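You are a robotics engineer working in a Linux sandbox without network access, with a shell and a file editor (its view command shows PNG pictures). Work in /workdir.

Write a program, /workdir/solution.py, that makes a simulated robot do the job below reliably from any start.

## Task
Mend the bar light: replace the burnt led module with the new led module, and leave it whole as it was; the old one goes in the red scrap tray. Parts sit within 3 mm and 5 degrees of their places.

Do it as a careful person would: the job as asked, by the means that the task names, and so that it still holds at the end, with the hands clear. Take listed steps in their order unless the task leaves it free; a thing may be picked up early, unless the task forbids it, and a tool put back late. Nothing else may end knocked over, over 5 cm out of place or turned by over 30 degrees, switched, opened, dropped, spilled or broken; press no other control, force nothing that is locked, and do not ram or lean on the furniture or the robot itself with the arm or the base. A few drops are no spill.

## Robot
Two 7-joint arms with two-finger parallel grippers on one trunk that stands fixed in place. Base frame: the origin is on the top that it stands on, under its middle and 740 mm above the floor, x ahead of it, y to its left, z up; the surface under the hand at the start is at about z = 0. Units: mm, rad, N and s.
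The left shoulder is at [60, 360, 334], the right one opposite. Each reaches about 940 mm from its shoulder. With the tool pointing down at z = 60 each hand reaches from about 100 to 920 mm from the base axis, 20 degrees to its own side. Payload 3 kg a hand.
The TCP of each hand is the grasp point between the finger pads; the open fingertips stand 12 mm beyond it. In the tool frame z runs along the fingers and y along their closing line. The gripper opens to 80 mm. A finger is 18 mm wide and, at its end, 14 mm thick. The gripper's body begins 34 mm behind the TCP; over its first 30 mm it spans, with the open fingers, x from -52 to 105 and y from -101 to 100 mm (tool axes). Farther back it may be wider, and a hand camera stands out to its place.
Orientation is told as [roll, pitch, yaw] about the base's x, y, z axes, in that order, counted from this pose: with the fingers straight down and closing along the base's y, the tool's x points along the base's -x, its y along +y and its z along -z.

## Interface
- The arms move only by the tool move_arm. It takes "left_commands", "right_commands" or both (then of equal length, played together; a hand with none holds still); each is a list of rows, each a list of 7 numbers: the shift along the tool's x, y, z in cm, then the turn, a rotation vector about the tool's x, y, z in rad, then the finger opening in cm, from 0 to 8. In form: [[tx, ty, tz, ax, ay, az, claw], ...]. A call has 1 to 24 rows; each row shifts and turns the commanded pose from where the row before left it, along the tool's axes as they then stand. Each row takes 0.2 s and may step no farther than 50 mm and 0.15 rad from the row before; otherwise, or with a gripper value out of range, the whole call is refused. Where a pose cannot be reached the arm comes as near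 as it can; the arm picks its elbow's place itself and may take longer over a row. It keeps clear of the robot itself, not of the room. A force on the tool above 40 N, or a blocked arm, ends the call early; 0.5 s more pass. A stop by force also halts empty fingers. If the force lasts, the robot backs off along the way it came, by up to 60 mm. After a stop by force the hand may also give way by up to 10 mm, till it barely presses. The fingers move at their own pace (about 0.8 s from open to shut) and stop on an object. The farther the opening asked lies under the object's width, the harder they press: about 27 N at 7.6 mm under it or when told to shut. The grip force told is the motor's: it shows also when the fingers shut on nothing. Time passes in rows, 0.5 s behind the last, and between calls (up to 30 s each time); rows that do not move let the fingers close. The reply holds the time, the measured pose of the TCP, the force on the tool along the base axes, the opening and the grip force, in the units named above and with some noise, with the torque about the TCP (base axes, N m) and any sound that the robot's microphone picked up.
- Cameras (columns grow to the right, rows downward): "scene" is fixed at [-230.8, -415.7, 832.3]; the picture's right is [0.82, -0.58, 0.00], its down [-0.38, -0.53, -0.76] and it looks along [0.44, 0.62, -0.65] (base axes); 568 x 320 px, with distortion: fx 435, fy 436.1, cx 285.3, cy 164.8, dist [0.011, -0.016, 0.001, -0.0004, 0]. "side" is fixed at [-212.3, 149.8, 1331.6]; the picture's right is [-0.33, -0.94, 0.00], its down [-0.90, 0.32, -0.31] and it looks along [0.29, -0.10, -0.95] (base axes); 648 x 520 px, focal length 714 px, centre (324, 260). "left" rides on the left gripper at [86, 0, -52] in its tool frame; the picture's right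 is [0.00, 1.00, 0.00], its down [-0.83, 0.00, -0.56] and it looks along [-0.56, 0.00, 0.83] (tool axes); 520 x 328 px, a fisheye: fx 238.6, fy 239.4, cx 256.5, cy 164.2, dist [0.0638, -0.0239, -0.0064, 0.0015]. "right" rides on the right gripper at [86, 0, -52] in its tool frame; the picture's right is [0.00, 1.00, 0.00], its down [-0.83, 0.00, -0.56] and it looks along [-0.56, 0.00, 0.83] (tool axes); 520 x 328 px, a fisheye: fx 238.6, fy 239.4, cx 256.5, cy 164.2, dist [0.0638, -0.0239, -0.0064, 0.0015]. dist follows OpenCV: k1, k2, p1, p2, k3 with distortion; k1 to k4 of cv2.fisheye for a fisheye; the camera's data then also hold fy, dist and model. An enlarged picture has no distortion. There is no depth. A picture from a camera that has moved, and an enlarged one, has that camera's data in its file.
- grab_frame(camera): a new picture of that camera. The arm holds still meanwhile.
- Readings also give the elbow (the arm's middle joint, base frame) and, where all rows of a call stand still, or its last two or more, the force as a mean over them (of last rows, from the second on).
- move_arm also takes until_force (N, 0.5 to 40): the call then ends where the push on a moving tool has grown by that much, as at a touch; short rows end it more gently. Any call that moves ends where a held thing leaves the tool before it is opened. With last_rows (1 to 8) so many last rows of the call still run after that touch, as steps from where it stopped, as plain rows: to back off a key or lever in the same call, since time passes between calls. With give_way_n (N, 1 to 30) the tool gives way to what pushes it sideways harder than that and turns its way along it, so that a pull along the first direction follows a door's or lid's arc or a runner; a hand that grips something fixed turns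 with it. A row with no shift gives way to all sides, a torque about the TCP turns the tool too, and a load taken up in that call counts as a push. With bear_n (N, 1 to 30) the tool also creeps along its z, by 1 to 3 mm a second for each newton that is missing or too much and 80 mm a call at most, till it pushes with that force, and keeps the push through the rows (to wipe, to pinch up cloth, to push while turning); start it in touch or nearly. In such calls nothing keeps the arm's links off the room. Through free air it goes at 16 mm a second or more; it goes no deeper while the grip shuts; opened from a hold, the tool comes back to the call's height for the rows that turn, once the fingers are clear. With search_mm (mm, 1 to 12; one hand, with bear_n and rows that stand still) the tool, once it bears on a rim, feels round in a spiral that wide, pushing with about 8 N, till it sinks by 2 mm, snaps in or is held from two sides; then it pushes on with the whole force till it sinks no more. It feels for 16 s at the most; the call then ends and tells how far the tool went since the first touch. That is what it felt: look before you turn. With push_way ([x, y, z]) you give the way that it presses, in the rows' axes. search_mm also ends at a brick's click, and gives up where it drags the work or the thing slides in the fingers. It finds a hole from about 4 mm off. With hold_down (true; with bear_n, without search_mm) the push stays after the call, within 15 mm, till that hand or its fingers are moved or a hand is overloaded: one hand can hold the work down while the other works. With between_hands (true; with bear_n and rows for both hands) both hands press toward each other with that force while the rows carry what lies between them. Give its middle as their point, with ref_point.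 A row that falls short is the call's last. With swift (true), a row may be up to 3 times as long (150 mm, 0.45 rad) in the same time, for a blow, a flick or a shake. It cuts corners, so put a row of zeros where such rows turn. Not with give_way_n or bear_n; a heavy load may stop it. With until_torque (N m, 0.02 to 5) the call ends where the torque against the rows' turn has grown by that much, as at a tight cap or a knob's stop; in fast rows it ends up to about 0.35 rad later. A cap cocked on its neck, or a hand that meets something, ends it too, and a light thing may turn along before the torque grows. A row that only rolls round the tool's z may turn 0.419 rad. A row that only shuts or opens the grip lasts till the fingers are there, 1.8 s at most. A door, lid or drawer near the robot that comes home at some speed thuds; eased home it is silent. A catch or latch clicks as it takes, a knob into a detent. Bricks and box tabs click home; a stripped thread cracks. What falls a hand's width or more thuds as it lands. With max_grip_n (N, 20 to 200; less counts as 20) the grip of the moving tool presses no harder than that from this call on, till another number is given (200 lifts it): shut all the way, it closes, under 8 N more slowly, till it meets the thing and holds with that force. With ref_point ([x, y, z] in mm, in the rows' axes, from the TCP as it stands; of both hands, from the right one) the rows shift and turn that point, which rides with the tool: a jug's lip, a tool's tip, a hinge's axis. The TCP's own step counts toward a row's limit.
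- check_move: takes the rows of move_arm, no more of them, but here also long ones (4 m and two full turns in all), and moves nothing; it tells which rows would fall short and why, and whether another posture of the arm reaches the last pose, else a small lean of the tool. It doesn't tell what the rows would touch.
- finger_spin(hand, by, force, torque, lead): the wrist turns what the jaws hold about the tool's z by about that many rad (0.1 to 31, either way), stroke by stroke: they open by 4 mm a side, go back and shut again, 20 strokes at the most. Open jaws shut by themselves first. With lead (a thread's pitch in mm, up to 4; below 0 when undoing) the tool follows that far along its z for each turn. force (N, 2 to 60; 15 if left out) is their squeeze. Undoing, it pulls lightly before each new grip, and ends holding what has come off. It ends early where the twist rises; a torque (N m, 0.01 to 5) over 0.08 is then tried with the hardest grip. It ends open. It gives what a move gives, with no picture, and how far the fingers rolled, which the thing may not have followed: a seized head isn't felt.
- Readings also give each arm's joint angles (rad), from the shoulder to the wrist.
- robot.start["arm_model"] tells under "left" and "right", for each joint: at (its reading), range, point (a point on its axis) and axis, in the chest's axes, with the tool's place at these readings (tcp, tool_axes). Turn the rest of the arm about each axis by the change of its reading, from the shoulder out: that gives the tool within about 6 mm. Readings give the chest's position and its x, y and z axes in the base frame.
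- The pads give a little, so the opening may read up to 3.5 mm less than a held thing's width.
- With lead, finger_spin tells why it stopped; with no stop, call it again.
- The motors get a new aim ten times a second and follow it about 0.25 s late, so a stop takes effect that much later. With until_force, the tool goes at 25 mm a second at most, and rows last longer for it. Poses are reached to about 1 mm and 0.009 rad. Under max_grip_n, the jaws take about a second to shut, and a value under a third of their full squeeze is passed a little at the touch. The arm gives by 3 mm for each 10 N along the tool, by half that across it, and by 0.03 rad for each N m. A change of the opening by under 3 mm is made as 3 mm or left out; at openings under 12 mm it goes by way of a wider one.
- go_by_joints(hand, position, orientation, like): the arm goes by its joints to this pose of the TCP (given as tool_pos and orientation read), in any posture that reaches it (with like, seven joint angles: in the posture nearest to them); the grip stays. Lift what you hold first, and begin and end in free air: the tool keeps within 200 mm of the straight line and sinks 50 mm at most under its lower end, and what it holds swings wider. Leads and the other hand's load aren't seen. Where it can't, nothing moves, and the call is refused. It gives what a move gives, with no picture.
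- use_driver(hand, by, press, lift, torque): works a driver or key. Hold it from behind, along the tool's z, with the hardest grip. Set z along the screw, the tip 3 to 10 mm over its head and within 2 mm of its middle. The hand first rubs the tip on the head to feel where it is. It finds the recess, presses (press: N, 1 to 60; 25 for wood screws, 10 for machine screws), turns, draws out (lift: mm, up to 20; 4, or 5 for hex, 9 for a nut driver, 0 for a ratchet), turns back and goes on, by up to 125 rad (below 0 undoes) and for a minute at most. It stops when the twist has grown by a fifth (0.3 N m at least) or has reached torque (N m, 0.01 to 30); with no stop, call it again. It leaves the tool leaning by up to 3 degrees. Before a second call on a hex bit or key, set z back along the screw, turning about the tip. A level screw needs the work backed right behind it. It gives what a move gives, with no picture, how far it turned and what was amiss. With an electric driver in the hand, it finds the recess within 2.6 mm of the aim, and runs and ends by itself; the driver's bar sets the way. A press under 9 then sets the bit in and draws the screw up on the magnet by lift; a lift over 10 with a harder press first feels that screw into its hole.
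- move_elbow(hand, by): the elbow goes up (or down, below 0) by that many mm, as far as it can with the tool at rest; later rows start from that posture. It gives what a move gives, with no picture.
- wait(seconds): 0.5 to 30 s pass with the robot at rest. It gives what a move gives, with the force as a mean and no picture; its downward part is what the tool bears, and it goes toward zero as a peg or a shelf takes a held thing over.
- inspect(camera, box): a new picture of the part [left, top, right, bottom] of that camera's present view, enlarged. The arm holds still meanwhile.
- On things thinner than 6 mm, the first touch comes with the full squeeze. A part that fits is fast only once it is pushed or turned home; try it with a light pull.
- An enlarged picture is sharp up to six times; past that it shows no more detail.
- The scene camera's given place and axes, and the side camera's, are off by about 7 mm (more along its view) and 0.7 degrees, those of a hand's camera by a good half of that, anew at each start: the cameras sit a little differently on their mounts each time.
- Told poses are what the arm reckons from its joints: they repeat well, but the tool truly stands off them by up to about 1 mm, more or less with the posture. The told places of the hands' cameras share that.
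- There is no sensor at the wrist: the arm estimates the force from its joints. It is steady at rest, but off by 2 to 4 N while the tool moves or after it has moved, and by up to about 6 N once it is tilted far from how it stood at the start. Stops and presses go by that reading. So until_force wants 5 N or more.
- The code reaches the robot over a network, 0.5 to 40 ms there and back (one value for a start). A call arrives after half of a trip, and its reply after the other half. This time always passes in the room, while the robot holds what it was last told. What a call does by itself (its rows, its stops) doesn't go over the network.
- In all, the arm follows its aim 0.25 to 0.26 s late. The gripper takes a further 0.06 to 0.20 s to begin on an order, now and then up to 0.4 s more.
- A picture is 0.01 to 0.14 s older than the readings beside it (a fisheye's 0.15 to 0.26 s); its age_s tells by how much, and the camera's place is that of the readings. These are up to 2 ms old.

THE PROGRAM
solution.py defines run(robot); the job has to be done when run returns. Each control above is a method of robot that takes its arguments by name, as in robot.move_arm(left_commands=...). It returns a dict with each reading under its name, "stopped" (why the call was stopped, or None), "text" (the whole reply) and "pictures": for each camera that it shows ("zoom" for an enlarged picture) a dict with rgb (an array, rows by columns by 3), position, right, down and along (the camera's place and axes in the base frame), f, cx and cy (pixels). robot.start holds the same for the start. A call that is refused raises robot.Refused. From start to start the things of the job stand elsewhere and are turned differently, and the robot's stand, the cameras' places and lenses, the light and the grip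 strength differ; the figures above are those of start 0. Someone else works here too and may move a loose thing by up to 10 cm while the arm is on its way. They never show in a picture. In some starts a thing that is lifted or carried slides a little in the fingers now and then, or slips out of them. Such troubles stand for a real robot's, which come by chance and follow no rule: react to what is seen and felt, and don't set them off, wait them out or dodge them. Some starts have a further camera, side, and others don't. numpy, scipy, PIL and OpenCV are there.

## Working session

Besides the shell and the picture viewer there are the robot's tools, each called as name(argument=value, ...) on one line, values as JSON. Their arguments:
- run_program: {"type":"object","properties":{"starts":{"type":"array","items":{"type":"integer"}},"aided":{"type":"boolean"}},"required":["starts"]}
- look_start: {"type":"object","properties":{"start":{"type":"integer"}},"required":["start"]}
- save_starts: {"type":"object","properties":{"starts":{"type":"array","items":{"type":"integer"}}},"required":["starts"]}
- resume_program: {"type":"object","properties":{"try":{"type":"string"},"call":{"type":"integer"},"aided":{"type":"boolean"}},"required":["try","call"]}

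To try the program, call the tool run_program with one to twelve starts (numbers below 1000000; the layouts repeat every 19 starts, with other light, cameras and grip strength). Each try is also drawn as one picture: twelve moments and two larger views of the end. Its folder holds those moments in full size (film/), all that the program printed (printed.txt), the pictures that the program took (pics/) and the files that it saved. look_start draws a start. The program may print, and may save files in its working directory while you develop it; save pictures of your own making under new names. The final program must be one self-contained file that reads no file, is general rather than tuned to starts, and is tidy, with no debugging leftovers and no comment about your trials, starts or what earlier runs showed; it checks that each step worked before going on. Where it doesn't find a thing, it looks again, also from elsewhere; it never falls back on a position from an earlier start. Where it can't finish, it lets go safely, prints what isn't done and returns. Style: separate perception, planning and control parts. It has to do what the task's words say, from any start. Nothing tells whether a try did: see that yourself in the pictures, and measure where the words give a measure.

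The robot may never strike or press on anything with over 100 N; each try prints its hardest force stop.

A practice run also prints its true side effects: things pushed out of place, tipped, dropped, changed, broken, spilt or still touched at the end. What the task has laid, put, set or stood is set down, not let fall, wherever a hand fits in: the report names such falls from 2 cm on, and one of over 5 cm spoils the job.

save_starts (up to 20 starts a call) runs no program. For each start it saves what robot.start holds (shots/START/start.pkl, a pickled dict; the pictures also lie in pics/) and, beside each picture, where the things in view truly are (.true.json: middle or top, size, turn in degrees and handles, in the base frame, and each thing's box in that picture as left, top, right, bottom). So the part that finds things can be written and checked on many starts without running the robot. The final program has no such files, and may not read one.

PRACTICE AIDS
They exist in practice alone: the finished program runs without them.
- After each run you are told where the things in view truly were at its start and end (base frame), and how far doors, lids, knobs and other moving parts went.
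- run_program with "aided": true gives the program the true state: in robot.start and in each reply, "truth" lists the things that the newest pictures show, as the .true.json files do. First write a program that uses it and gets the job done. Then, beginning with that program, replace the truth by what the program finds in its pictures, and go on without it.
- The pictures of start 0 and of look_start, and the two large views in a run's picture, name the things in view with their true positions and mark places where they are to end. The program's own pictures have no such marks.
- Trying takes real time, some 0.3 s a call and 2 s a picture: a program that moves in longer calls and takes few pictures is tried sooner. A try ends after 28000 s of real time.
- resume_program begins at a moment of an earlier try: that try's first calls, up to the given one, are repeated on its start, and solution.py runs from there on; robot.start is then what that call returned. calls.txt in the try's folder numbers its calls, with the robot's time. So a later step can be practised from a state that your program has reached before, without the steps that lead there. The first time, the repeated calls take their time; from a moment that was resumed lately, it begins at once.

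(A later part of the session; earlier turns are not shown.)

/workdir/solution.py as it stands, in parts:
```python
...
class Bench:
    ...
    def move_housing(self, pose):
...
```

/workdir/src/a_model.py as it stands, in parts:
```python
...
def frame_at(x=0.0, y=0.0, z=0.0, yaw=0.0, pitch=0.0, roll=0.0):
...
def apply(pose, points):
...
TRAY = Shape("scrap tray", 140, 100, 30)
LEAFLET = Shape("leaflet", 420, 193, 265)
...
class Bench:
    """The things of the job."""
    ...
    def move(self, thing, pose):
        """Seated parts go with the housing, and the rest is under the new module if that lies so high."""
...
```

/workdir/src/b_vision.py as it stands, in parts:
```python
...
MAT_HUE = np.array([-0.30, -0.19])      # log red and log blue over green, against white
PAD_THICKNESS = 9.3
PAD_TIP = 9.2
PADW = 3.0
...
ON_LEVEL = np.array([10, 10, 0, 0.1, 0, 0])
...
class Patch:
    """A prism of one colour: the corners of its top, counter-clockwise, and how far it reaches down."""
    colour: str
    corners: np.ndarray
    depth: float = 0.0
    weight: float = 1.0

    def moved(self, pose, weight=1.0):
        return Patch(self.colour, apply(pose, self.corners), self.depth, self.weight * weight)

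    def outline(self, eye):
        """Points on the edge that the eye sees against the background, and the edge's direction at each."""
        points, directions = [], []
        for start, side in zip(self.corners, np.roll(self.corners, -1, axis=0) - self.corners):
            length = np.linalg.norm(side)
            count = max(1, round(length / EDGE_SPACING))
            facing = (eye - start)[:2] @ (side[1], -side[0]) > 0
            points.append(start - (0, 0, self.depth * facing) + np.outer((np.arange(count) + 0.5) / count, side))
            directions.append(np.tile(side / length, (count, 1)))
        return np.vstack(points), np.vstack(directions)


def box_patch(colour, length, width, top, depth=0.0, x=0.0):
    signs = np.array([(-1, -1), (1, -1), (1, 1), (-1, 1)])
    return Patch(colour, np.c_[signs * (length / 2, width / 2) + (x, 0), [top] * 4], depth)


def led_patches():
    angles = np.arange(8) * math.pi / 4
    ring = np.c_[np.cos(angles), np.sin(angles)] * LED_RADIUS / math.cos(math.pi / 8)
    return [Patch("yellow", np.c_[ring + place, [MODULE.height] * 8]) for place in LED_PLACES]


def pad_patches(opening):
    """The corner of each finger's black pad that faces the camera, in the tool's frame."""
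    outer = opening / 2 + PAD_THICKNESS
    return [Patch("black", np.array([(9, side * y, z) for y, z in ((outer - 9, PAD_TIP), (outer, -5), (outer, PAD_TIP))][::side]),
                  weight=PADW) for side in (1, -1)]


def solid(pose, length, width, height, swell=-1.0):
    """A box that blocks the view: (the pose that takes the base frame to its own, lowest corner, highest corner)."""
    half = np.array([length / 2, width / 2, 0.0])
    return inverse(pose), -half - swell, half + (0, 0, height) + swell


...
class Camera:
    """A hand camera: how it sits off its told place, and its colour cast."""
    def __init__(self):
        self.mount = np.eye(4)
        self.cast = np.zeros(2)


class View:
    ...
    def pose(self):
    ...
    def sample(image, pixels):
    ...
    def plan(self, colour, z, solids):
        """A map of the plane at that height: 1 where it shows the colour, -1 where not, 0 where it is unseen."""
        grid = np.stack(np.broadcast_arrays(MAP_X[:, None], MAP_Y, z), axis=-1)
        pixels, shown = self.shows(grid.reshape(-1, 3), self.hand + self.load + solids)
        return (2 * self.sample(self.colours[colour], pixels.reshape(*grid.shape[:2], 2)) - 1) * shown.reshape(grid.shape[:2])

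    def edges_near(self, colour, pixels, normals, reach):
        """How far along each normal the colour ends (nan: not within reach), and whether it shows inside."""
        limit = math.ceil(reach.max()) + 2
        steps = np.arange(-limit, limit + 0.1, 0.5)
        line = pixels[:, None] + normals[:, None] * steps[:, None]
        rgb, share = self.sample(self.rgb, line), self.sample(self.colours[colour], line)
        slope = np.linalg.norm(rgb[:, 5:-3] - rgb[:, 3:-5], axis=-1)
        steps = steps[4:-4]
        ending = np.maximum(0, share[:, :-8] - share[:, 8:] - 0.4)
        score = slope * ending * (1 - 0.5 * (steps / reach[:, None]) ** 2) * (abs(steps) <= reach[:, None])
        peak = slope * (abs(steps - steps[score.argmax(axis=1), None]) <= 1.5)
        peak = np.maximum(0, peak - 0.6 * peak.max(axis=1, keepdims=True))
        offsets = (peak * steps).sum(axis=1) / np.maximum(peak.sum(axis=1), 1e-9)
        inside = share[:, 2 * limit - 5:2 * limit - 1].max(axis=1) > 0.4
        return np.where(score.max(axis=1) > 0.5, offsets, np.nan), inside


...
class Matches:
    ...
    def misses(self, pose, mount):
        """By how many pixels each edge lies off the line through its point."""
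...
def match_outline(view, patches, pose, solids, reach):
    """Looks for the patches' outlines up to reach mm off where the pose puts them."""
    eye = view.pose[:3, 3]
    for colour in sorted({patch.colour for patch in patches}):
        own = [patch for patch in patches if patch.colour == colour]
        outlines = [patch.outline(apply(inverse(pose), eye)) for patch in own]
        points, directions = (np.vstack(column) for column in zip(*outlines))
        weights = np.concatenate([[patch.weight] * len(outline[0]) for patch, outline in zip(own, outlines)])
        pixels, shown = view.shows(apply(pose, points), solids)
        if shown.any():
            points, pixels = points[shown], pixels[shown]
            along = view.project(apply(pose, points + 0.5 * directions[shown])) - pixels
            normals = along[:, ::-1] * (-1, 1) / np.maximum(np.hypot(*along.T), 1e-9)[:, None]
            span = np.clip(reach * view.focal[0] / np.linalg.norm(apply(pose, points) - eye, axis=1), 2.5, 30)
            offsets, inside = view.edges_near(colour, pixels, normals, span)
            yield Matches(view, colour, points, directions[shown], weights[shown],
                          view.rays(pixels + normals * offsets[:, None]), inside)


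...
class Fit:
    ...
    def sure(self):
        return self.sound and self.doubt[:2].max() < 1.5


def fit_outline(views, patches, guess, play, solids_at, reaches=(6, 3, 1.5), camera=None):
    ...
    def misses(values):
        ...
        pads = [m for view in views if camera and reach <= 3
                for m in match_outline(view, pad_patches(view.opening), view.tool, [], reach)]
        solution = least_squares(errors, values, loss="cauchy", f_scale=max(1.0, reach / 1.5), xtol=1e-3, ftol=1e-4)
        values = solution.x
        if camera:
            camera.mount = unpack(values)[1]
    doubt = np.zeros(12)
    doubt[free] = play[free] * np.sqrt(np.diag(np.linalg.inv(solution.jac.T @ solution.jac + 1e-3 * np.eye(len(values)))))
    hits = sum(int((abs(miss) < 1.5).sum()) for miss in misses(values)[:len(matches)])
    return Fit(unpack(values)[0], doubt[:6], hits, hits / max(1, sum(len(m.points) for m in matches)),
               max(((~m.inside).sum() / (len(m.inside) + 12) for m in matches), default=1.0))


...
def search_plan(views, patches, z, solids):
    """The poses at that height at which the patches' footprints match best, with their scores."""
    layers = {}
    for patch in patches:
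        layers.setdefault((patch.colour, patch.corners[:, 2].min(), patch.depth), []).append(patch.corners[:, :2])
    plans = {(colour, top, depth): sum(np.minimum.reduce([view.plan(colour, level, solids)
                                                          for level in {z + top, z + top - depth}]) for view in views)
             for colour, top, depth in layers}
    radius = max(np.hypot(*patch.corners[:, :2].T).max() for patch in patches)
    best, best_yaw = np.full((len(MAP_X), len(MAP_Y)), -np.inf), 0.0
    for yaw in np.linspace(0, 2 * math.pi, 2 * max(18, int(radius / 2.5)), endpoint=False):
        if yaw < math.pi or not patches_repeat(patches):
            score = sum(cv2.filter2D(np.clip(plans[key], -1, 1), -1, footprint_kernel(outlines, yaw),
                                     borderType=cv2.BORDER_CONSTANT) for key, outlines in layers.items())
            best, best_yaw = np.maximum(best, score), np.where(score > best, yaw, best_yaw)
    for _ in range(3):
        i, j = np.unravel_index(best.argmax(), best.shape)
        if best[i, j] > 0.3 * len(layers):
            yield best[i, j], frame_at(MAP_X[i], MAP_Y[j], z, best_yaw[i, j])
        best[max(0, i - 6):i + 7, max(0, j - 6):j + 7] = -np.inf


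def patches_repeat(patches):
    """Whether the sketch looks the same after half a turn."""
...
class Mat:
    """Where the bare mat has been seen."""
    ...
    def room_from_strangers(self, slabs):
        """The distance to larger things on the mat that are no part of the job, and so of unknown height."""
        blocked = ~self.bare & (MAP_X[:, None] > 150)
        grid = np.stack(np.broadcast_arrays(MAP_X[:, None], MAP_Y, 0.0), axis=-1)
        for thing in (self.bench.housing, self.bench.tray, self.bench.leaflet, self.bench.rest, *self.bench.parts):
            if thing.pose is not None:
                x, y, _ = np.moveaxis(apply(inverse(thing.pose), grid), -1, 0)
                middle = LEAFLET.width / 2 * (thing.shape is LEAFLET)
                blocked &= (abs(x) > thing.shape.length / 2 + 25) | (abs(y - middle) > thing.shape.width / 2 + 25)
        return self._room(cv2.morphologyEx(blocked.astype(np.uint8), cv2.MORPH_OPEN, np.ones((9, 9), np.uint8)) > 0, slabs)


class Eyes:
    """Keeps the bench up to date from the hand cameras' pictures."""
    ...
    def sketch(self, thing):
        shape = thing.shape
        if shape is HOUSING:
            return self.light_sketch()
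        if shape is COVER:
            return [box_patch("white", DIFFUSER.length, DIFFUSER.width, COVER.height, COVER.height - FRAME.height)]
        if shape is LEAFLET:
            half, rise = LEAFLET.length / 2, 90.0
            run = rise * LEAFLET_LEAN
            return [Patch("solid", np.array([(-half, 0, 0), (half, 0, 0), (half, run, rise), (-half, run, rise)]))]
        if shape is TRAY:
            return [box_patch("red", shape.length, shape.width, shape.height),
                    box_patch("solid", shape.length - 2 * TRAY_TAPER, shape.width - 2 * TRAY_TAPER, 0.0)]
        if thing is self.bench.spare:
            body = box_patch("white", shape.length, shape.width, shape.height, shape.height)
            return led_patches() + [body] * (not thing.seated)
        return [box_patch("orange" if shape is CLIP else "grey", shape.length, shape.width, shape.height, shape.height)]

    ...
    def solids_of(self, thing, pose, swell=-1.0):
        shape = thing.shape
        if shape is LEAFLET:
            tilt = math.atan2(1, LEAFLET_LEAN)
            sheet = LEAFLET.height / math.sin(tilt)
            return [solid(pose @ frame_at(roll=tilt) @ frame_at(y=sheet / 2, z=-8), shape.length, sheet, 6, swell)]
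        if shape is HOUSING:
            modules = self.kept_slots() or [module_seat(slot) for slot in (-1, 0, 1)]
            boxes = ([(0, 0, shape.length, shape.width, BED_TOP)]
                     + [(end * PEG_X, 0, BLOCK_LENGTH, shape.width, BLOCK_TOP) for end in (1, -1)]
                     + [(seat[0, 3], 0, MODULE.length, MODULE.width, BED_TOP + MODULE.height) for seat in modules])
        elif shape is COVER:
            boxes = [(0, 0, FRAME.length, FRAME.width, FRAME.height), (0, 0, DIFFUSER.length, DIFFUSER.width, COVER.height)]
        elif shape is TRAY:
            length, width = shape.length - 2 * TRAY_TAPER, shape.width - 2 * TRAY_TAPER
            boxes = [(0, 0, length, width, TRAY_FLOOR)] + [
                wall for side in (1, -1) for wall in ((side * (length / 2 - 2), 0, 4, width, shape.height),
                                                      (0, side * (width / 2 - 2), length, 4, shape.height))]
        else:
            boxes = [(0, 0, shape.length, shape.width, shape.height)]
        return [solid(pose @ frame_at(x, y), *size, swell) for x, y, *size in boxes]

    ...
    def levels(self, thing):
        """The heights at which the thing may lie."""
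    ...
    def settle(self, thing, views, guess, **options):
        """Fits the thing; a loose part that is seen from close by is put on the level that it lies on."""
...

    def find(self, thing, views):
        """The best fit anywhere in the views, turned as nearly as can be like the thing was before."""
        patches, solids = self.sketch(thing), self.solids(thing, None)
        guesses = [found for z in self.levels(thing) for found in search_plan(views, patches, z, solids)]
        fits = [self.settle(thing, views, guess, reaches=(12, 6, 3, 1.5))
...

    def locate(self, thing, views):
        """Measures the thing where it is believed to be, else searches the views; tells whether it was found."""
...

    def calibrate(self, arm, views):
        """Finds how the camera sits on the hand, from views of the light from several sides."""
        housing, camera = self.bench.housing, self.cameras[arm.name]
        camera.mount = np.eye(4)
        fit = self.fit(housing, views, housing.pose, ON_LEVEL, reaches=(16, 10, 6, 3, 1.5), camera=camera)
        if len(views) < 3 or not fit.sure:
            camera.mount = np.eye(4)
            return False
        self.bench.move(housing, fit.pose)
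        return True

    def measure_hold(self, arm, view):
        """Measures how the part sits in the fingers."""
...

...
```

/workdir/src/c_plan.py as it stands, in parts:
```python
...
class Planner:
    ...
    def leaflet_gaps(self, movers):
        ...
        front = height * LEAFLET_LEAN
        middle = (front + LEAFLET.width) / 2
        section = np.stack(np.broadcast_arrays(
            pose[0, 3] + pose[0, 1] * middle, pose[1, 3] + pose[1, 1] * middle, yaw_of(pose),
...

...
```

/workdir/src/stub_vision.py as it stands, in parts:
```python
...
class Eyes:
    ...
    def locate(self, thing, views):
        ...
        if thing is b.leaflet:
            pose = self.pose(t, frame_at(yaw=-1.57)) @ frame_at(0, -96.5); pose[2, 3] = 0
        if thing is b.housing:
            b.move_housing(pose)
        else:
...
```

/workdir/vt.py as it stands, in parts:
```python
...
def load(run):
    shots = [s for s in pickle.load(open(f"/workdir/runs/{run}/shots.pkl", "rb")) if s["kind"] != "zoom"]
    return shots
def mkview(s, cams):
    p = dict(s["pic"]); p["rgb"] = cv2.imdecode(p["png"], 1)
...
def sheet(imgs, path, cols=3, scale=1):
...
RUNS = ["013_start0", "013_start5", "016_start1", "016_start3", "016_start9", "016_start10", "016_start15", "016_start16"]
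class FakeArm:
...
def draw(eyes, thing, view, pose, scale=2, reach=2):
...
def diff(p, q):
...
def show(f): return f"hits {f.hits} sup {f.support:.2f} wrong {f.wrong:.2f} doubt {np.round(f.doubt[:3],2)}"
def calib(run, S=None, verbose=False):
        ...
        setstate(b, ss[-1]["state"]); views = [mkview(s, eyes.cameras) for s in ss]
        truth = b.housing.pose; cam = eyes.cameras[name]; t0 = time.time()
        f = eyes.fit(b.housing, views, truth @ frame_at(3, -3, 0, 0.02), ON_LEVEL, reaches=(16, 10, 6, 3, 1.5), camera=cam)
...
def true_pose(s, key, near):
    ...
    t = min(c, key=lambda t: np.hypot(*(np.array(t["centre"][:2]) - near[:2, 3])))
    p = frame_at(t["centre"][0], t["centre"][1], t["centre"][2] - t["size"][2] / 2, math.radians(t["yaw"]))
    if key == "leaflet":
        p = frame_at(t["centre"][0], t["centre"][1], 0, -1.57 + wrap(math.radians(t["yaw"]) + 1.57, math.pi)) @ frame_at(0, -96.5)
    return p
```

```bash
cd /workdir && python3 - <<'E'
s=open('src/b_vision.py').read()
old=s[s.index('def box_patch('):s.index('def led_patches')]
new='''def box_patch(colour, length, width, top, depth=0.0, x=0.0):
    corners = np.array([(-1, -1), (1, -1), (1, 1), (-1, 1)]) * (length / 2 - ROUNDING, width / 2 - ROUNDING) + (x, 0)
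    return Patch(colour, np.c_[corners, [top - ROUNDING] * 4], max(0.0, depth - 2 * ROUNDING))


'''
s=s.replace(old,new)
s=s.replace("PAD_THICKNESS = 9.3\n","ROUNDING = 0.3              # by how much softened edges draw an outline in\nPAD_THICKNESS = 9.3\n")
open('src/b_vision.py','w').write(s)
s=open('vt.py').read()
s=s.replace('''t["centre"][2] - t["size"][2] / 2, math.radians(t["yaw"]))
    if key''','''(t["foot_top_z"][0] + t["foot_top_z"][1] + t["centre"][2]) / 3 - t["size"][2] / 2, math.radians(t["yaw"]))
    if key''')
open('vt.py','w').write(s)
E
python3 /tmp/t7.py "ROUNDING=0.2;PAD_TIP=9.4"; python3 /tmp/t7.py "ROUNDING=0.35;PAD_TIP=9.4";  python3 /tmp/t7.py "ROUNDING=0.25;PAD_TIP=9.4;PAD_THICKNESS=9.5"
```

```text
clip               7 mean [-0.45 -0.02  0.2  -0.47  0.23] sd [0.43 0.96 0.06 0.56 0.28]
held clip          20 mean [-0.53 -0.14  0.17  0.    0.  ] sd [0.58 0.53 0.42 0.   0.  ]
held cove          9 mean [-0.19 -0.12  0.66  0.    0.  ] sd [0.52 0.52 0.35 0.   0.  ]
held spar          8 mean [-0.58 -0.67  0.08  0.    0.  ] sd [0.31 0.56 0.36 0.   0.  ]
housburnt module   4 mean [ 0.12 -0.12  0.    0.19 -0.1 ] sd [0.38 0.25 0.   0.26 0.32]
housend clip       16 mean [-0.65  0.    0.04 -0.57 -0.04] sd [0.61 0.61 0.11 0.48 0.33]
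spar               8 mean [-0.28 -0.46  0.01 -0.31  0.04] sd [0.41 0.72 0.04 0.33 0.32]
clip               7 mean [-0.36 -0.01  0.19  0.35 -0.58] sd [0.42 0.95 0.05 0.55 0.26]
held clip          20 mean [ 0.31 -0.14 -0.36  0.    0.  ] sd [0.65 0.53 0.41 0.   0.  ]
held cove          9 mean [-0.19 -0.12  0.27  0.    0.  ] sd [0.52 0.51 0.37 0.   0.  ]
held spar          8 mean [ 0.13 -0.68 -0.37  0.    0.  ] sd [0.38 0.58 0.43 0.   0.  ]
housburnt module   4 mean [ 0.1  -0.14  0.    0.27 -0.4 ] sd [0.37 0.26 0.   0.22 0.35]
housend clip       16 mean [-0.56 -0.01  0.04  0.22 -0.8 ] sd [0.58 0.65 0.1  0.44 0.34]
spar               8 mean [-0.24 -0.48  0.01  0.37 -0.61] sd [0.41 0.73 0.04 0.3  0.36]
clip               7 mean [-0.25  0.08  0.18 -0.05 -0.03] sd [0.44 1.   0.02 0.64 0.25]
held clip          20 mean [-0.05 -0.09 -0.04  0.    0.  ] sd [0.71 0.54 0.35 0.   0.  ]
held cove          9 mean [-0.17 -0.06  0.5   0.    0.  ] sd [0.53 0.46 0.3  0.   0.  ]
held spar          8 mean [-0.21 -0.64 -0.1   0.    0.  ] sd [0.42 0.66 0.3  0.   0.  ]
housburnt module   4 mean [ 0.3  -0.1   0.    0.41 -0.24] sd [0.29 0.29 0.   0.19 0.28]
housend clip       16 mean [-0.51  0.03  0.03 -0.15 -0.35] sd [0.55 0.61 0.09 0.46 0.31]
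spar               8 mean [-0.17 -0.43  0.01  0.05 -0.21] sd [0.41 0.82 0.04 0.43 0.3 ]
```

```bash
cd /workdir && sed -i 's/^ROUNDING = 0.3 /ROUNDING = 0.25/; s/^PAD_THICKNESS = 9.3/PAD_THICKNESS = 9.5/; s/^PAD_TIP = 9.2/PAD_TIP = 9.4/; /^PADW = /d; s/weight=PADW/weight=3.0/' src/b_vision.py && cat > /tmp/t10.py <<'E'
exec(open('/workdir/vt.py').read())
tiles=[]
for run in RUNS:
    S=load(run); final=S[-1]["state"]; ref=[s for s in S if "survey" in s["stack"]][-1]["state"]
    for name in ("right","left"):
        b=Bench(); eyes=Eyes(None,b,Mat(b))
        ss=[s for s in S if s["cam"]==name and s["stack"].endswith("survey/look")]
        views=[mkview(s,eyes.cameras) for s in ss]; line=f"{run} {name} {len(views)}"
        for key in ("leaflet","housing","tray","spare"):
            thing=getattr(b,key); t0=time.time()
            f=eyes.find(thing,views)
            if f:
                b.move(thing,f.pose); line+=f"\n     {key} {diff(f.pose,ref[key]['pose'])} {show(f)} {time.time()-t0:.1f}s"
            else: line+=f"\n     {key} NOT FOUND {np.round(ref[key]['pose'][:2,3])} {time.time()-t0:.1f}s"
        print(line)
E
python3 /tmp/t10.py
```

```text
013_start0 right 2
     leaflet NOT FOUND [351. 100.] 1.2s
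     housing [ 0.4 -0.9  0.   0.2] hits 408 sup 0.98 wrong 0.03 doubt [0.29 0.2  0.  ] 1.1s
     tray [3.7 2.5 0.  0.1] hits 216 sup 0.93 wrong 0.04 doubt [0.21 0.21 0.  ] 1.0s
     spare NOT FOUND [218. 242.] 2.8s
013_start0 left 2
     leaflet [-1.5  2.7  0.   0.3] hits 259 sup 0.54 wrong 0.00 doubt [0.58 0.18 0.  ] 1.2s
     housing [-1.3  3.3  0.  -0.2] hits 401 sup 0.99 wrong 0.02 doubt [0.22 0.18 0.  ] 1.2s
     tray [-5.2  0.6  0.  -0.1] hits 262 sup 0.79 wrong 0.02 doubt [0.44 0.29 0.  ] 1.1s
     spare [-0.8  2.5  0.  -0.4] hits 74 sup 0.74 wrong 0.00 doubt [0.34 0.37 0.  ] 3.0s
013_start5 right 2
     leaflet NOT FOUND [331.  32.] 1.1s
     housing [ 2.7 -0.9  0.  -0.2] hits 375 sup 0.93 wrong 0.07 doubt [0.33 0.22 0.  ] 1.0s
     tray [ 4.2  2.6  0.  -0.8] hits 186 sup 0.80 wrong 0.04 doubt [0.24 0.24 0.  ] 1.0s
     spare NOT FOUND [240. 233.] 3.0s
013_start5 left 2
     leaflet NOT FOUND [331.  32.] 1.2s
     housing [ 4.5  0.3  0.  -0.4] hits 363 sup 0.86 wrong 0.02 doubt [0.3  0.24 0.  ] 1.0s
     tray [ 1.7  0.1  0.  -0.6] hits 250 sup 0.81 wrong 0.16 doubt [0.63 0.3  0.  ] 1.0s
     spare [  4.5 -10.6 -12.   -0.1] hits 82 sup 0.82 wrong 0.00 doubt [0.41 0.43 0.  ] 2.4s
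016_start1 right 2
     leaflet NOT FOUND [353. -16.] 0.9s
     housing [2.1 0.5 0.  0.4] hits 371 sup 0.99 wrong 0.03 doubt [0.29 0.2  0.  ] 0.8s
     tray [ 0.9  3.8  0.  -0.8] hits 153 sup 0.75 wrong 0.04 doubt [0.58 0.25 0.  ] 0.9s
     spare NOT FOUND [143. 205.] 2.5s
016_start1 left 2
     leaflet [ 7.1 -1.7  0.   0.1] hits 263 sup 0.52 wrong 0.00 doubt [0.89 0.16 0.  ] 0.9s
     housing [-3.4 -7.3  0.   0.2] hits 413 sup 0.94 wrong 0.01 doubt [0.61 0.32 0.  ] 1.0s
     tray [ 5.5 -5.6  0.  -0.3] hits 280 sup 0.76 wrong 0.05 doubt [0.68 0.27 0.  ] 1.0s
     spare NOT FOUND [143. 205.] 2.6s
016_start3 right 2
     leaflet [6.3 0.4 0.  0.1] hits 251 sup 0.52 wrong 0.01 doubt [0.59 0.2  0.  ] 1.0s
     housing [3.  7.7 0.  1.6] hits 173 sup 0.45 wrong 0.23 doubt [0.37 0.49 0.  ] 1.0s
     tray [ 1.3 11.1  0.  -0.8] hits 126 sup 0.54 wrong 0.12 doubt [0.27 0.29 0.  ] 1.0s
     spare NOT FOUND [243. 271.] 2.8s
016_start3 left 2
     leaflet [-0.5  2.1  0.  -0.5] hits 248 sup 0.54 wrong 0.01 doubt [0.44 0.19 0.  ] 1.1s
     housing [-2.7  2.6  0.  -0.2] hits 403 sup 0.95 wrong 0.05 doubt [0.36 0.29 0.  ] 1.0s
     tray [-5.5  1.7  0.   0.3] hits 275 sup 0.80 wrong 0.05 doubt [0.55 0.33 0.  ] 1.0s
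     spare [  2.7  -3.3 -12.   -0.9] hits 89 sup 0.89 wrong 0.00 doubt [0.35 0.39 0.  ] 2.5s
016_start9 right 2
     leaflet NOT FOUND [378. 102.] 0.8s
     housing [-12.8  -3.    0.   -0.6] hits 346 sup 0.81 wrong 0.14 doubt [0.58 0.33 0.  ] 0.7s
     tray [-2.9 -0.5  0.  -1.6] hits 233 sup 0.78 wrong 0.02 doubt [0.39 0.23 0.  ] 1.0s
     spare NOT FOUND [241. 245.] 2.6s
016_start9 left 2
     leaflet [-2.6  4.   0.  -0.6] hits 265 sup 0.54 wrong 0.00 doubt [0.52 0.13 0.  ] 1.0s
     housing [-3.   0.1  0.  -1. ] hits 321 sup 0.91 wrong 0.04 doubt [0.24 0.29 0.  ] 0.9s
     tray [-5.4  3.2  0.   0.1] hits 343 sup 0.82 wrong 0.04 doubt [0.33 0.32 0.  ] 0.9s
     spare [  3.2  -1.3 -12.    0.4] hits 99 sup 0.99 wrong 0.00 doubt [0.39 0.26 0.  ] 2.3s
016_start10 right 2
     leaflet [-6.4 -0.1  0.  -0.4] hits 236 sup 0.49 wrong 0.00 doubt [1.2  0.16 0.  ] 0.9s
     housing [ 2.9 -6.4  0.   0.2] hits 396 sup 0.92 wrong 0.03 doubt [0.38 0.22 0.  ] 1.0s
     tray [ 6.8 -2.   0.  -0.1] hits 219 sup 0.94 wrong 0.01 doubt [0.31 0.23 0.  ] 1.0s
     spare NOT FOUND [ 97. 228.] 2.6s
016_start10 left 2
     leaflet NOT FOUND [390.   8.] 0.9s
     housing [-5.4  0.5  0.   0.1] hits 405 sup 0.96 wrong 0.10 doubt [0.23 0.22 0.  ] 0.9s
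     tray [-8.5  3.2  0.  -0.3] hits 264 sup 0.73 wrong 0.11 doubt [0.43 0.32 0.  ] 1.0s
     spare [-0.9  3.5  0.   1.3] hits 54 sup 0.54 wrong 0.18 doubt [0.5  0.74 0.  ] 2.5s
016_start15 right 2
     leaflet [ 9.3  7.2  0.  -0.4] hits 239 sup 0.50 wrong 0.06 doubt [0.5  0.16 0.  ] 1.0s
     housing [-6.6 -0.7  0.  -0.2] hits 365 sup 0.86 wrong 0.16 doubt [0.68 0.29 0.  ] 1.0s
     tray NOT FOUND [ 185. -164.] 1.0s
     spare NOT FOUND [267. 173.] 2.2s
016_start15 left 2
     leaflet [-3.7  1.7  0.  -0.5] hits 266 sup 0.55 wrong 0.02 doubt [0.68 0.15 0.  ] 1.0s
     housing [-3.8  5.6  0.  -0.6] hits 290 sup 0.85 wrong 0.06 doubt [0.29 0.28 0.  ] 1.0s
     tray [10.6 -8.7  0.  -0. ] hits 244 sup 0.52 wrong 0.19 doubt [0.45 0.3  0.  ] 1.1s
     spare NOT FOUND [267. 173.] 2.7s
016_start16 right 2
     leaflet NOT FOUND [303. 163.] 1.0s
     housing [-11.6   6.1   0.   -0.1] hits 359 sup 0.90 wrong 0.15 doubt [0.95 0.24 0.  ] 0.9s
     tray [-2.2  3.9  0.  -1.1] hits 238 sup 0.80 wrong 0.05 doubt [0.26 0.22 0.  ] 0.9s
     spare NOT FOUND [210. 294.] 3.1s
016_start16 left 2
     leaflet [-2.5 -0.4  0.  -0.3] hits 263 sup 0.53 wrong 0.00 doubt [0.6  0.18 0.  ] 1.3s
     housing [-1.6 -1.2  0.   0. ] hits 373 sup 0.99 wrong 0.02 doubt [0.26 0.29 0.  ] 1.1s
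     tray [-0.3 -0.4  0.  -0.1] hits 334 sup 0.84 wrong 0.02 doubt [0.35 0.2  0.  ] 1.2s
     spare [ -1.8  -8.4 -12.   -0.1] hits 91 sup 0.91 wrong 0.00 doubt [0.46 0.41 0.  ] 3.0s
```

```bash
cd /workdir && python3 - <<'E'
s=open('src/b_vision.py').read()
s=s.replace('''    weight: float = 1.0

    def moved(self, pose, weight=1.0):
        return Patch(self.colour, apply(pose, self.corners), self.depth, self.weight * weight)
''','''    weight: float = 1.0
    runs_on: bool = False       # beyond its last side, so that no edge is to be seen there

    def moved(self, pose, weight=1.0):
        return Patch(self.colour, apply(pose, self.corners), self.depth, weight)
''')
s=s.replace('''        for start, side in zip(self.corners, np.roll(self.corners, -1, axis=0) - self.corners):
''','''        sides = np.roll(self.corners, -1, axis=0) - self.corners
        for start, side in zip(self.corners, sides[:-1] if self.runs_on else sides):
''')
old=s[s.index('    return [Patch("black"'):s.index('def solid(pose')]
new='''    corner = np.array([(9, outer, -5), (9, outer, PAD_TIP), (9, outer - 9, PAD_TIP)])
    return [Patch("black", (corner * (1, side, 1))[::side], weight=3.0, runs_on=True) for side in (1, -1)]


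'''
s=s.replace(old,new)
s=s.replace('''np.array([(-half, 0, 0), (half, 0, 0), (half, run, rise), (-half, run, rise)]))]''','''np.array([(-half, run, rise), (-half, 0, 0), (half, 0, 0), (half, run, rise)]), runs_on=True)]''')
s=s.replace('''        self.cast = np.zeros(2)
''','''        self.cast = np.zeros(2)
        self.slack = 4.0        # by how many pixels a right outline may miss its edge
''')
s=s.replace('''    hits = sum(int((abs(miss) < 1.5).sum()) for miss in misses(values)[:len(matches)])
''','''    hits = sum(int((abs(miss) < m.view.camera.slack).sum()) for m, miss in zip(matches, misses(values)))
''')
s=s.replace("(eye, axis=1), 2.5, 30)","XX").replace("np.linalg.norm(apply(pose, points) - eye, axis=1), 2.5, 30)","np.linalg.norm(apply(pose, points) - eye, axis=1),\n                           view.camera.slack + 1, 30)")
old=s[s.index('        housing, camera = self.bench.housing, self.cameras[arm.name]'):s.index('    def measure_hold')]
new='''        housing, camera = self.bench.housing, self.cameras[arm.name]
        camera.slack = 1.5
        fit = self.fit(housing, views, housing.pose, ON_LEVEL, reaches=(16, 10, 6, 3, 1.5), camera=camera)
        if len(views) < 3 or not fit.sure or fit.support < 0.8:
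            self.cameras[arm.name] = Camera()
            return False
        self.bench.move(housing, fit.pose)
        return True

'''
s=s.replace(old,new)
s=s.replace("inside = share[:, 2 * limit - 5:2 * limit - 1].max(axis=1) > 0.4","inside = share[:, 2 * limit - int(2 * self.camera.slack) - 2:2 * limit - 1].max(axis=1) > 0.4")
open('src/b_vision.py','w').write(s)
s=open('vt.py').read()
s=s.replace("cam = eyes.cameras[name]; t0","cam = eyes.cameras[name]; cam.slack = 1.5; t0")
open('vt.py','w').write(s)
E
cat > /tmp/t10.py <<'E'
exec(open('/workdir/vt.py').read())
tiles=[]
for run in RUNS:
    S=load(run); ref=[s for s in S if "survey" in s["stack"]][-1]["state"]
    b=Bench(); eyes=Eyes(None,b,Mat(b)); allv=[]
    def go(key,views):
        thing=getattr(b,key); t0=time.time(); fits=[]
        of=eyes.fit
        def spy(*a,**k):
            f=of(*a,**k); fits.append(f); return f
        eyes.fit=spy; ok=eyes.locate(thing,views); eyes.fit=of
        f=[f for f in fits if ok and np.allclose(f.pose[:3,3],thing.pose[:3,3])]
        return f"{key} {diff(thing.pose,ref[key]['pose'])} s{f[-1].support:.2f} w{f[-1].wrong:.2f} {time.time()-t0:.0f}s" if ok else f"{key} NOT FOUND"
    for name in ("right","left"):
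        views=[mkview(s,eyes.cameras) for s in S if s["cam"]==name and s["stack"].endswith("survey/look")]
        b.leaflet.pose=None
        print(run,name,go("leaflet",views),"|",go("housing",views))
        cv=[mkview(s,eyes.cameras) for s in S if s["cam"]==name and "calibrate" in s["stack"]]
        assert eyes.calibrate(FakeArm(name),cv); allv+=views+cv
    print("      "," | ".join(go(k,allv) for k in ("leaflet","tray","spare")))
E
python3 /tmp/t10.py; python3 /tmp/t7.py
```

```text
013_start0 right leaflet NOT FOUND | housing [ 0.4 -0.9  0.   0.2] s0.99 w0.02 1s
013_start0 left leaflet [-1.6  2.7  0.   0.3] s0.91 w0.01 1s | housing [-1.3  3.2  0.  -0.2] s0.99 w0.02 0s
       leaflet [-0.3  1.7  0.   0.4] s0.78 w0.02 0s | tray [-1.4  2.8  0.   0.5] s0.75 w0.06 4s | spare NOT FOUND
013_start5 right leaflet NOT FOUND | housing [ 2.7 -0.8  0.  -0.2] s0.97 w0.06 1s
013_start5 left leaflet [7.8 1.5 0.  0.6] s0.89 w0.01 1s | housing [ 4.4  0.3  0.  -0.4] s0.99 w0.02 0s
       leaflet [1.1 1.3 0.  0.2] s0.73 w0.01 0s | tray NOT FOUND | spare NOT FOUND
016_start1 right leaflet NOT FOUND | housing [2.1 0.5 0.  0.4] s0.99 w0.02 1s
016_start1 left leaflet [ 6.6 -1.7  0.   0.1] s0.83 w0.00 1s | housing [-3.2 -7.3  0.   0.1] s0.99 w0.01 0s
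       leaflet [0.8 1.4 0.  0.1] s0.83 w0.02 0s | tray [-2.2  1.3  0.   0.1] s0.75 w0.15 4s | spare NOT FOUND
016_start3 right leaflet [6.5 0.4 0.  0.1] s0.90 w0.01 1s | housing [2.9 7.3 0.  1.4] s0.97 w0.05 1s
016_start3 left leaflet [-0.5  2.1  0.  -0.5] s0.89 w0.01 1s | housing [-2.7  2.6  0.  -0.1] s0.97 w0.05 0s
       leaflet [-2.7  0.1  0.  -0.2] s0.80 w0.01 0s | tray [-2.5  0.6  0.   0.2] s0.68 w0.13 4s | spare NOT FOUND
016_start9 right leaflet [ 2.9  5.4  0.  -0.9] s0.81 w0.09 1s | housing [-13.1  -3.    0.   -0.6] s0.95 w0.04 1s
016_start9 left leaflet [-2.9  4.   0.  -0.6] s0.91 w0.00 1s | housing [-3.   0.1  0.  -1. ] s0.99 w0.04 0s
       leaflet [-0.6  1.8  0.  -0.2] s0.79 w0.01 0s | tray [-0.2  2.7  0.   0.2] s0.75 w0.06 4s | spare NOT FOUND
016_start10 right leaflet [-6.4 -0.1  0.  -0.4] s0.87 w0.00 1s | housing [ 2.8 -6.4  0.   0.2] s0.99 w0.03 1s
016_start10 left leaflet [-3.7  5.8  0.  -0.7] s0.88 w0.00 1s | housing [-5.4  0.5  0.   0.1] s0.97 w0.09 0s
       leaflet [-2.1  2.   0.  -0.3] s0.71 w0.00 0s | tray [-2.4 -0.   0.   0.1] s0.66 w0.08 4s | spare NOT FOUND
016_start15 right leaflet [ 9.2  7.2  0.  -0.4] s0.89 w0.06 1s | housing [-5.2 -0.7  0.  -0.2] s0.94 w0.05 1s
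016_start15 left leaflet [-3.9  1.7  0.  -0.6] s0.91 w0.03 1s | housing [-3.8  5.6  0.  -0.6] s0.98 w0.05 0s
       leaflet [ 1.3  0.9  0.  -0.1] s0.81 w0.01 0s | tray [ 0.6 -1.4  0.   0.3] s0.75 w0.12 3s | spare NOT FOUND
016_start16 right leaflet [ -15.9 -224.6    0.    31.4] s0.58 w0.16 1s | housing [-9.   5.4  0.   0. ] s0.98 w0.05 1s
016_start16 left leaflet [-3.6 -0.5  0.  -0.4] s0.95 w0.00 1s | housing [-1.5 -1.1  0.   0.1] s0.99 w0.02 0s
       leaflet [-1.6  1.1  0.  -0.1] s0.82 w0.02 0s | tray [-2.2  4.3  0.   0.2] s0.72 w0.22 3s | spare NOT FOUND
clip               7 mean [-0.25  0.08  0.18 -0.05 -0.03] sd [0.44 1.   0.02 0.64 0.25]
held clip          20 mean [-0.04 -0.09 -0.05  0.    0.  ] sd [0.71 0.54 0.35 0.   0.  ]
held cove          9 mean [-0.17 -0.06  0.51  0.    0.  ] sd [0.54 0.46 0.3  0.   0.  ]
held spar          8 mean [-0.2  -0.65 -0.1   0.    0.  ] sd [0.43 0.66 0.3  0.   0.  ]
housburnt module   4 mean [ 0.3  -0.1   0.    0.41 -0.24] sd [0.29 0.29 0.   0.19 0.28]
housend clip       16 mean [-0.51  0.02  0.03 -0.15 -0.35] sd [0.55 0.61 0.09 0.46 0.31]
spar               8 mean [-0.17 -0.43  0.01  0.05 -0.21] sd [0.41 0.82 0.04 0.43 0.3 ]
```

```bash
cd /workdir && cat > /tmp/t11.py <<'E'
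exec(open('/workdir/vt.py').read())
tiles=[]
for run in ("013_start0","013_start5","016_start1","016_start16"):
    S=load(run); ref=[s for s in S if "survey" in s["stack"]][-1]["state"]
    b=Bench(); eyes=Eyes(None,b,Mat(b))
    views=[mkview(s,eyes.cameras) for s in S if s["cam"]=="right" and s["stack"].endswith("survey/look")]
    G=list(search_plan(views,eyes.sketch(b.leaflet),0,[]))
    print(run,[(round(float(sc),2),diff(g,ref["leaflet"]["pose"]).tolist(),show(eyes.settle(b.leaflet,views,g,reaches=(12,6,3,1.5)))) for sc,g in G])
    f=eyes.settle(b.leaflet,views,ref["leaflet"]["pose"]); print("   true",show(f))
    tiles+=[draw(eyes,b.leaflet,v,f.pose) for v in views]
sheet(tiles,"/workdir/v/a.png",4,0.45)
import json
for i in range(19):
    T=json.load(open(glob.glob(f"shots/{i}/pics/*scene.true.json")[0])); T=T if isinstance(T,list) else T.get("things",T)
    print([(t["centre"][:2],t["yaw"]) for t in T if t["name"]=="leaflet"],end=" ")
E
python3 /tmp/t11.py
```

```text
013_start0 [(1.04, [-15.1, -150.6, 0.0, 21.0], 'hits 237 sup 0.59 wrong 0.37 doubt [0.84 0.3  0.  ]'), (1.03, [-8.8, -99.2, 0.0, 21.0], 'hits 165 sup 0.42 wrong 0.44 doubt [8.92 0.4  0.  ]'), (1.03, [-29.4, -106.3, 0.0, 21.0], 'hits 205 sup 0.51 wrong 0.31 doubt [1.36 0.51 0.  ]')]
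   true hits 245 sup 0.85 wrong 0.02 doubt [0.55 0.17 0.  ]
013_start5 [(0.97, [19.1, -161.8, 0.0, 13.5], 'hits 133 sup 0.36 wrong 0.41 doubt [7.   0.37 0.  ]'), (0.97, [18.5, -110.7, 0.0, 11.4], 'hits 197 sup 0.52 wrong 0.41 doubt [2.02 0.3  0.  ]'), (0.91, [-2.2, -115.2, 0.0, 11.4], 'hits 190 sup 0.46 wrong 0.41 doubt [2.47 0.37 0.  ]')]
   true hits 243 sup 0.84 wrong 0.01 doubt [1.11 0.14 0.  ]
016_start1 [(1.03, [64.9, -233.4, 0.0, 58.5], 'hits 161 sup 0.43 wrong 0.16 doubt [2.93 0.26 0.  ]'), (1.02, [101.5, -258.8, 0.0, 58.5], 'hits 120 sup 0.33 wrong 0.08 doubt [2.13 0.4  0.  ]'), (0.98, [52.1, -257.9, 0.0, 58.5], 'hits 163 sup 0.43 wrong 0.18 doubt [3.53 0.3  0.  ]')]
   true hits 239 sup 0.85 wrong 0.01 doubt [1.07 0.14 0.  ]
016_start16 [(0.97, [-48.1, -192.1, 0.0, 32.5], 'hits 200 sup 0.53 wrong 0.16 doubt [2.15 0.26 0.  ]'), (0.96, [-20.2, -228.4, 0.0, 32.5], 'hits 211 sup 0.58 wrong 0.16 doubt [1.3  0.28 0.  ]'), (0.95, [-25.5, -177.7, 0.0, 32.5], 'hits 196 sup 0.52 wrong 0.17 doubt [2.12 0.26 0.  ]')]
   true hits 227 sup 0.77 wrong 0.00 doubt [2.  0.2 0. ]
[([447.0, 95.0], -93.0)] [([447.0, -38.0], -103.0)] [([470.0, -99.0], -92.0)] [([472.0, -46.0], -80.0)] [([446.0, 107.0], -95.0)] [([427.0, 25.0], -94.0)] [([456.0, 48.0], -88.0)] [([466.0, 0.0], -98.0)] [([447.0, -16.0], -95.0)] [([473.0, 84.0], -101.0)] [([486.0, 5.0], -92.0)] [([458.0, 23.0], -94.0)] [([479.0, -6.0], -93.0)] [([379.0, 101.0], -90.0)] [([439.0, 41.0], -76.0)] [([417.0, 100.0], -88.0)] [([399.0, 153.0], -96.0)] [([483.0, 75.0], -81.0)] [([437.0, -19.0], -100.0)] 
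```

View /workdir/v/a.png

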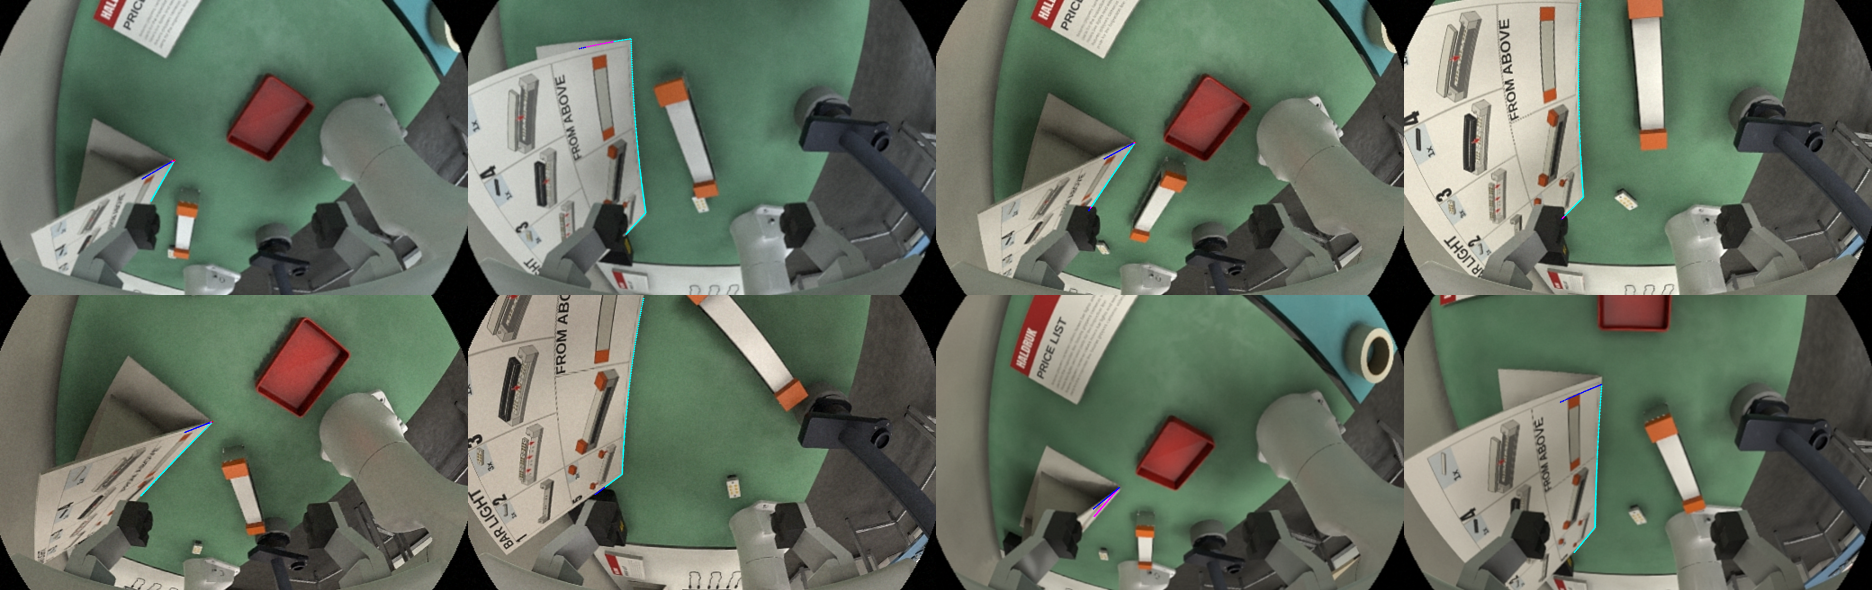

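```bash
cd /workdir && python3 - <<'E'
s=open('src/b_vision.py').read()
old=s[s.index('        if shape is LEAFLET:\n            half, rise'):s.index('        if shape is TRAY:\n            return [box_patch("red"')]
s=s.replace(old,'''        if shape is LEAFLET:
            return [box_patch("solid", shape.length, shape.width, 0.0)]
''')
s=s.replace("return [solid(pose @ frame_at(roll=tilt) @ frame_at(y=sheet / 2, z=-8), shape.length, sheet, 6, swell)]",
 "face = pose @ frame_at(y=-shape.width / 2, roll=tilt) @ frame_at(y=sheet / 2, z=-8)\n            return [solid(face, shape.length + 10, sheet, 6, swell)]")
s=s.replace('''                middle = LEAFLET.width / 2 * (thing.shape is LEAFLET)
''','').replace("abs(y - middle) >","abs(y) >")
old=s[s.index('    plans = {(colour, top, depth)'):s.index('    radius = max(np.hypot(*patch.corners')]
new='''    plans = {}
    for colour, top, depth in layers:
        seen = [view.plan(colour, level, solids) for view in views for level in {z + top, z + top - depth}]
        plans[colour, top, depth] = np.nan_to_num(np.fmin.reduce(seen)).astype(np.float32)
'''
s=s.replace(old,new)
s=s.replace("np.clip(plans[key], -1, 1)","plans[key]")
s=s.replace('''-1 where not, 0 where it is unseen."""''','''-1 where not, nan where it is unseen."""''')
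s=s.replace('''        return (2 * self.sample(self.colours[colour], pixels.reshape(*grid.shape[:2], 2)) - 1) * shown.reshape(grid.shape[:2])
''','''        share = self.sample(self.colours[colour], pixels.reshape(*grid.shape[:2], 2))
        return np.where(shown.reshape(share.shape), 2 * share - 1, np.nan)
''')
old=s[s.index('    def find(self, thing, views):'):s.index('    def calibrate(self')]
new='''    def turned(self, thing, pose):
        """Of two poses that look alike, that nearer to the thing's last one; the leaflet faces the robot."""
        usual = thing.pose if thing.pose is not None else frame_at(yaw=-math.pi / 2)
        alike = patches_repeat(self.sketch(thing))
        return pose @ frame_at(yaw=math.pi) if alike and pose[:2, 0] @ usual[:2, 0] < 0 else pose

    def find(self, thing, views):
        """The best fit anywhere in the views."""
        patches, solids, fits = self.sketch(thing), self.solids(thing, None), []
        for z in self.levels(thing):
            for guess in search_plan(views, patches, z, solids):
                fit = self.settle(thing, views, self.turned(thing, guess), reaches=(12, 6, 3, 1.5))
                if fit.sure:
                    fits.append(fit)
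            if any(fit.support > 0.7 for fit in fits):
                break
        return max(fits, key=lambda fit: fit.hits * fit.support, default=None)

    def locate(self, thing, views):
        """Measures the thing where it is believed to be, else searches the views; tells whether it was found."""
        fit = None if thing.pose is None else self.settle(thing, views, thing.pose)
        if fit is None or not fit.sound:
            fit = self.find(thing, views)
        if fit is not None:
            self.bench.move(thing, fit.pose)
        return fit is not None

    def locate_among(self, thing, views):
        """Finds the thing in any one of the views, then measures it in the one that shows it best."""
        if not any(self.locate(thing, [view]) for view in views):
            return False
        fits = [self.settle(thing, [view], thing.pose, reaches=(12, 6, 3, 1.5)) for view in views]
        for fit in sorted((fit for fit in fits if fit.sure), key=lambda fit: fit.doubt[:2].max())[:1]:
            self.bench.move(thing, fit.pose)
        return True

'''
s=s.replace(old,new)
s=s.replace("yield best[i, j], frame_at(","yield frame_at(").replace("match best, with their scores.","match best.")
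s=s.replace("return self.sound and self.doubt[:2].max() < 1.5","return self.sound and self.support > 0.55 and self.doubt[:2].max() < 1.5")
open('src/b_vision.py','w').write(s)
s=open('src/c_plan.py').read()
s=s.replace("        middle = (front + LEAFLET.width) / 2\n","        middle = front / 2\n")
open('src/c_plan.py','w').write(s)
s=open('src/stub_vision.py').read()
s=s.replace(" @ frame_at(0, -96.5); pose","; pose").replace("b.move_housing(pose)","b.move(thing, pose)")
open('src/stub_vision.py','w').write(s)
s=open('vt.py').read()
s=s.replace(" @ frame_at(0, -96.5)","")
s=s.replace('''    return shots
''','''    if run < "024":
        for s in shots:
            l = s["state"]["leaflet"]
            if l["pose"] is not None: l["pose"] = l["pose"] @ frame_at(0, 96.5)
    return shots
''')
open('vt.py','w').write(s)
E
sed -i 's/eyes.fit=spy; ok=eyes.locate(thing,views)/eyes.fit=spy; ok=(eyes.locate if key in("leaflet","housing") else eyes.locate_among)(thing,views)/; s/allv+=views+cv/allv=views+cv+allv/' /tmp/t10.py; python3 /tmp/t10.py
```

```text
013_start0 right leaflet [0.3 0.2 0.  0.2] s0.99 w0.00 1s | housing [ 0.4 -0.9  0.   0.2] s0.99 w0.02 1s
013_start0 left leaflet [-0.9  2.6  0.   0.2] s1.00 w0.00 1s | housing [-1.3  3.2  0.  -0.2] s0.99 w0.02 0s
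       leaflet [-1.7  1.7  0.   0.3] s0.78 w0.01 0s | tray [1.6 3.4 0.  0.2] s0.92 w0.04 1s | spare [ 0.1 -0.5  0.  -0.1] s1.00 w0.00 2s
013_start5 right leaflet [ 1.8  0.5  0.  -0.2] s0.97 w0.00 1s | housing [ 2.7 -0.8  0.  -0.2] s0.97 w0.06 1s
013_start5 left leaflet [6.  2.9 0.  0.1] s0.99 w0.00 1s | housing [ 4.5  0.3  0.  -0.4] s0.99 w0.02 0s
       leaflet [-0.   1.2  0.   0.2] s0.77 w0.01 0s | tray [ 3.7  3.1  0.  -0.2] s0.94 w0.04 1s | spare [-0.1 -0.   0.   0.4] s0.71 w0.00 2s
016_start1 right leaflet [ 0.5  1.8  0.  -0. ] s0.98 w0.00 1s | housing [2.1 0.5 0.  0.4] s0.99 w0.02 1s
016_start1 left leaflet [-0.3 -1.8  0.   0. ] s0.97 w0.00 1s | housing [-3.2 -7.3  0.   0.1] s1.00 w0.01 0s
       leaflet [-0.3  1.5  0.   0. ] s0.86 w0.01 0s | tray [-2.3  1.6  0.   0.1] s0.85 w0.01 2s | spare [-0.3  1.   0.  -0.3] s0.95 w0.00 7s
016_start3 right leaflet [ 2.1 -0.1  0.  -0.1] s0.99 w0.00 1s | housing [2.9 7.4 0.  1.3] s0.97 w0.06 1s
016_start3 left leaflet [ 1.5  1.2  0.  -0.4] s0.99 w0.00 1s | housing [-2.7  2.6  0.  -0.1] s0.97 w0.05 0s
       leaflet [-1.4  0.1  0.  -0.2] s0.91 w0.00 0s | tray [-2.8  1.7  0.  -0.1] s0.73 w0.04 1s | spare [-2.4 -0.2  0.  -0.1] s0.77 w0.00 2s
016_start9 right leaflet [-9.5  5.5  0.  -0.8] s0.97 w0.00 1s | housing [-13.1  -3.    0.   -0.6] s0.95 w0.04 1s
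016_start9 left leaflet [-4.1  3.9  0.  -0.6] s1.00 w0.00 1s | housing [-3.   0.1  0.  -1. ] s0.99 w0.04 0s
       leaflet [ 0.1  1.8  0.  -0.3] s0.87 w0.00 0s | tray [ 5.2  2.4  0.  -0.3] s0.88 w0.02 1s | spare [-0.2 -1.4  0.   0.5] s1.00 w0.00 2s
016_start10 right leaflet [ 1.7 -0.2  0.  -0.3] s0.94 w0.00 1s | housing [ 2.8 -6.4  0.   0.2] s0.99 w0.03 1s
016_start10 left leaflet [-3.1  5.8  0.  -0.7] s0.98 w0.00 1s | housing [-5.4  0.5  0.   0.1] s0.97 w0.09 0s
       leaflet [-0.8  2.   0.  -0.3] s0.78 w0.01 0s | tray [2.7 2.7 0.  0.1] s0.91 w0.02 1s | spare [-0.5 -0.4  0.  -0.3] s0.98 w0.00 3s
016_start15 right leaflet [ 8.1  7.3  0.  -0.4] s0.74 w0.02 1s | housing [-5.2 -0.7  0.  -0.2] s0.94 w0.05 1s
016_start15 left leaflet [ 2.   1.1  0.  -0.4] s1.00 w0.00 1s | housing [-3.8  5.6  0.  -0.6] s0.98 w0.05 0s
       leaflet [ 1.   0.9  0.  -0.1] s0.83 w0.01 0s | tray [ 0.7 -0.9  0.   0.2] s0.82 w0.03 1s | spare [ 1.5  0.   0.  -0.3] s1.00 w0.00 2s
016_start16 right leaflet [-5.1  6.7  0.  -0.5] s0.99 w0.02 1s | housing [-9.2  6.1  0.  -0.1] s0.98 w0.05 1s
016_start16 left leaflet [-4.1 -0.3  0.  -0.2] s0.99 w0.00 1s | housing [-1.5 -1.1  0.   0.1] s0.99 w0.02 0s
       leaflet [-2.6  1.1  0.  -0.2] s0.90 w0.01 0s | tray [ 1.5  2.8  0.  -0.4] s0.91 w0.03 1s | spare [ 0.4  0.9  0.  -0. ] s1.00 w0.00 2s
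```

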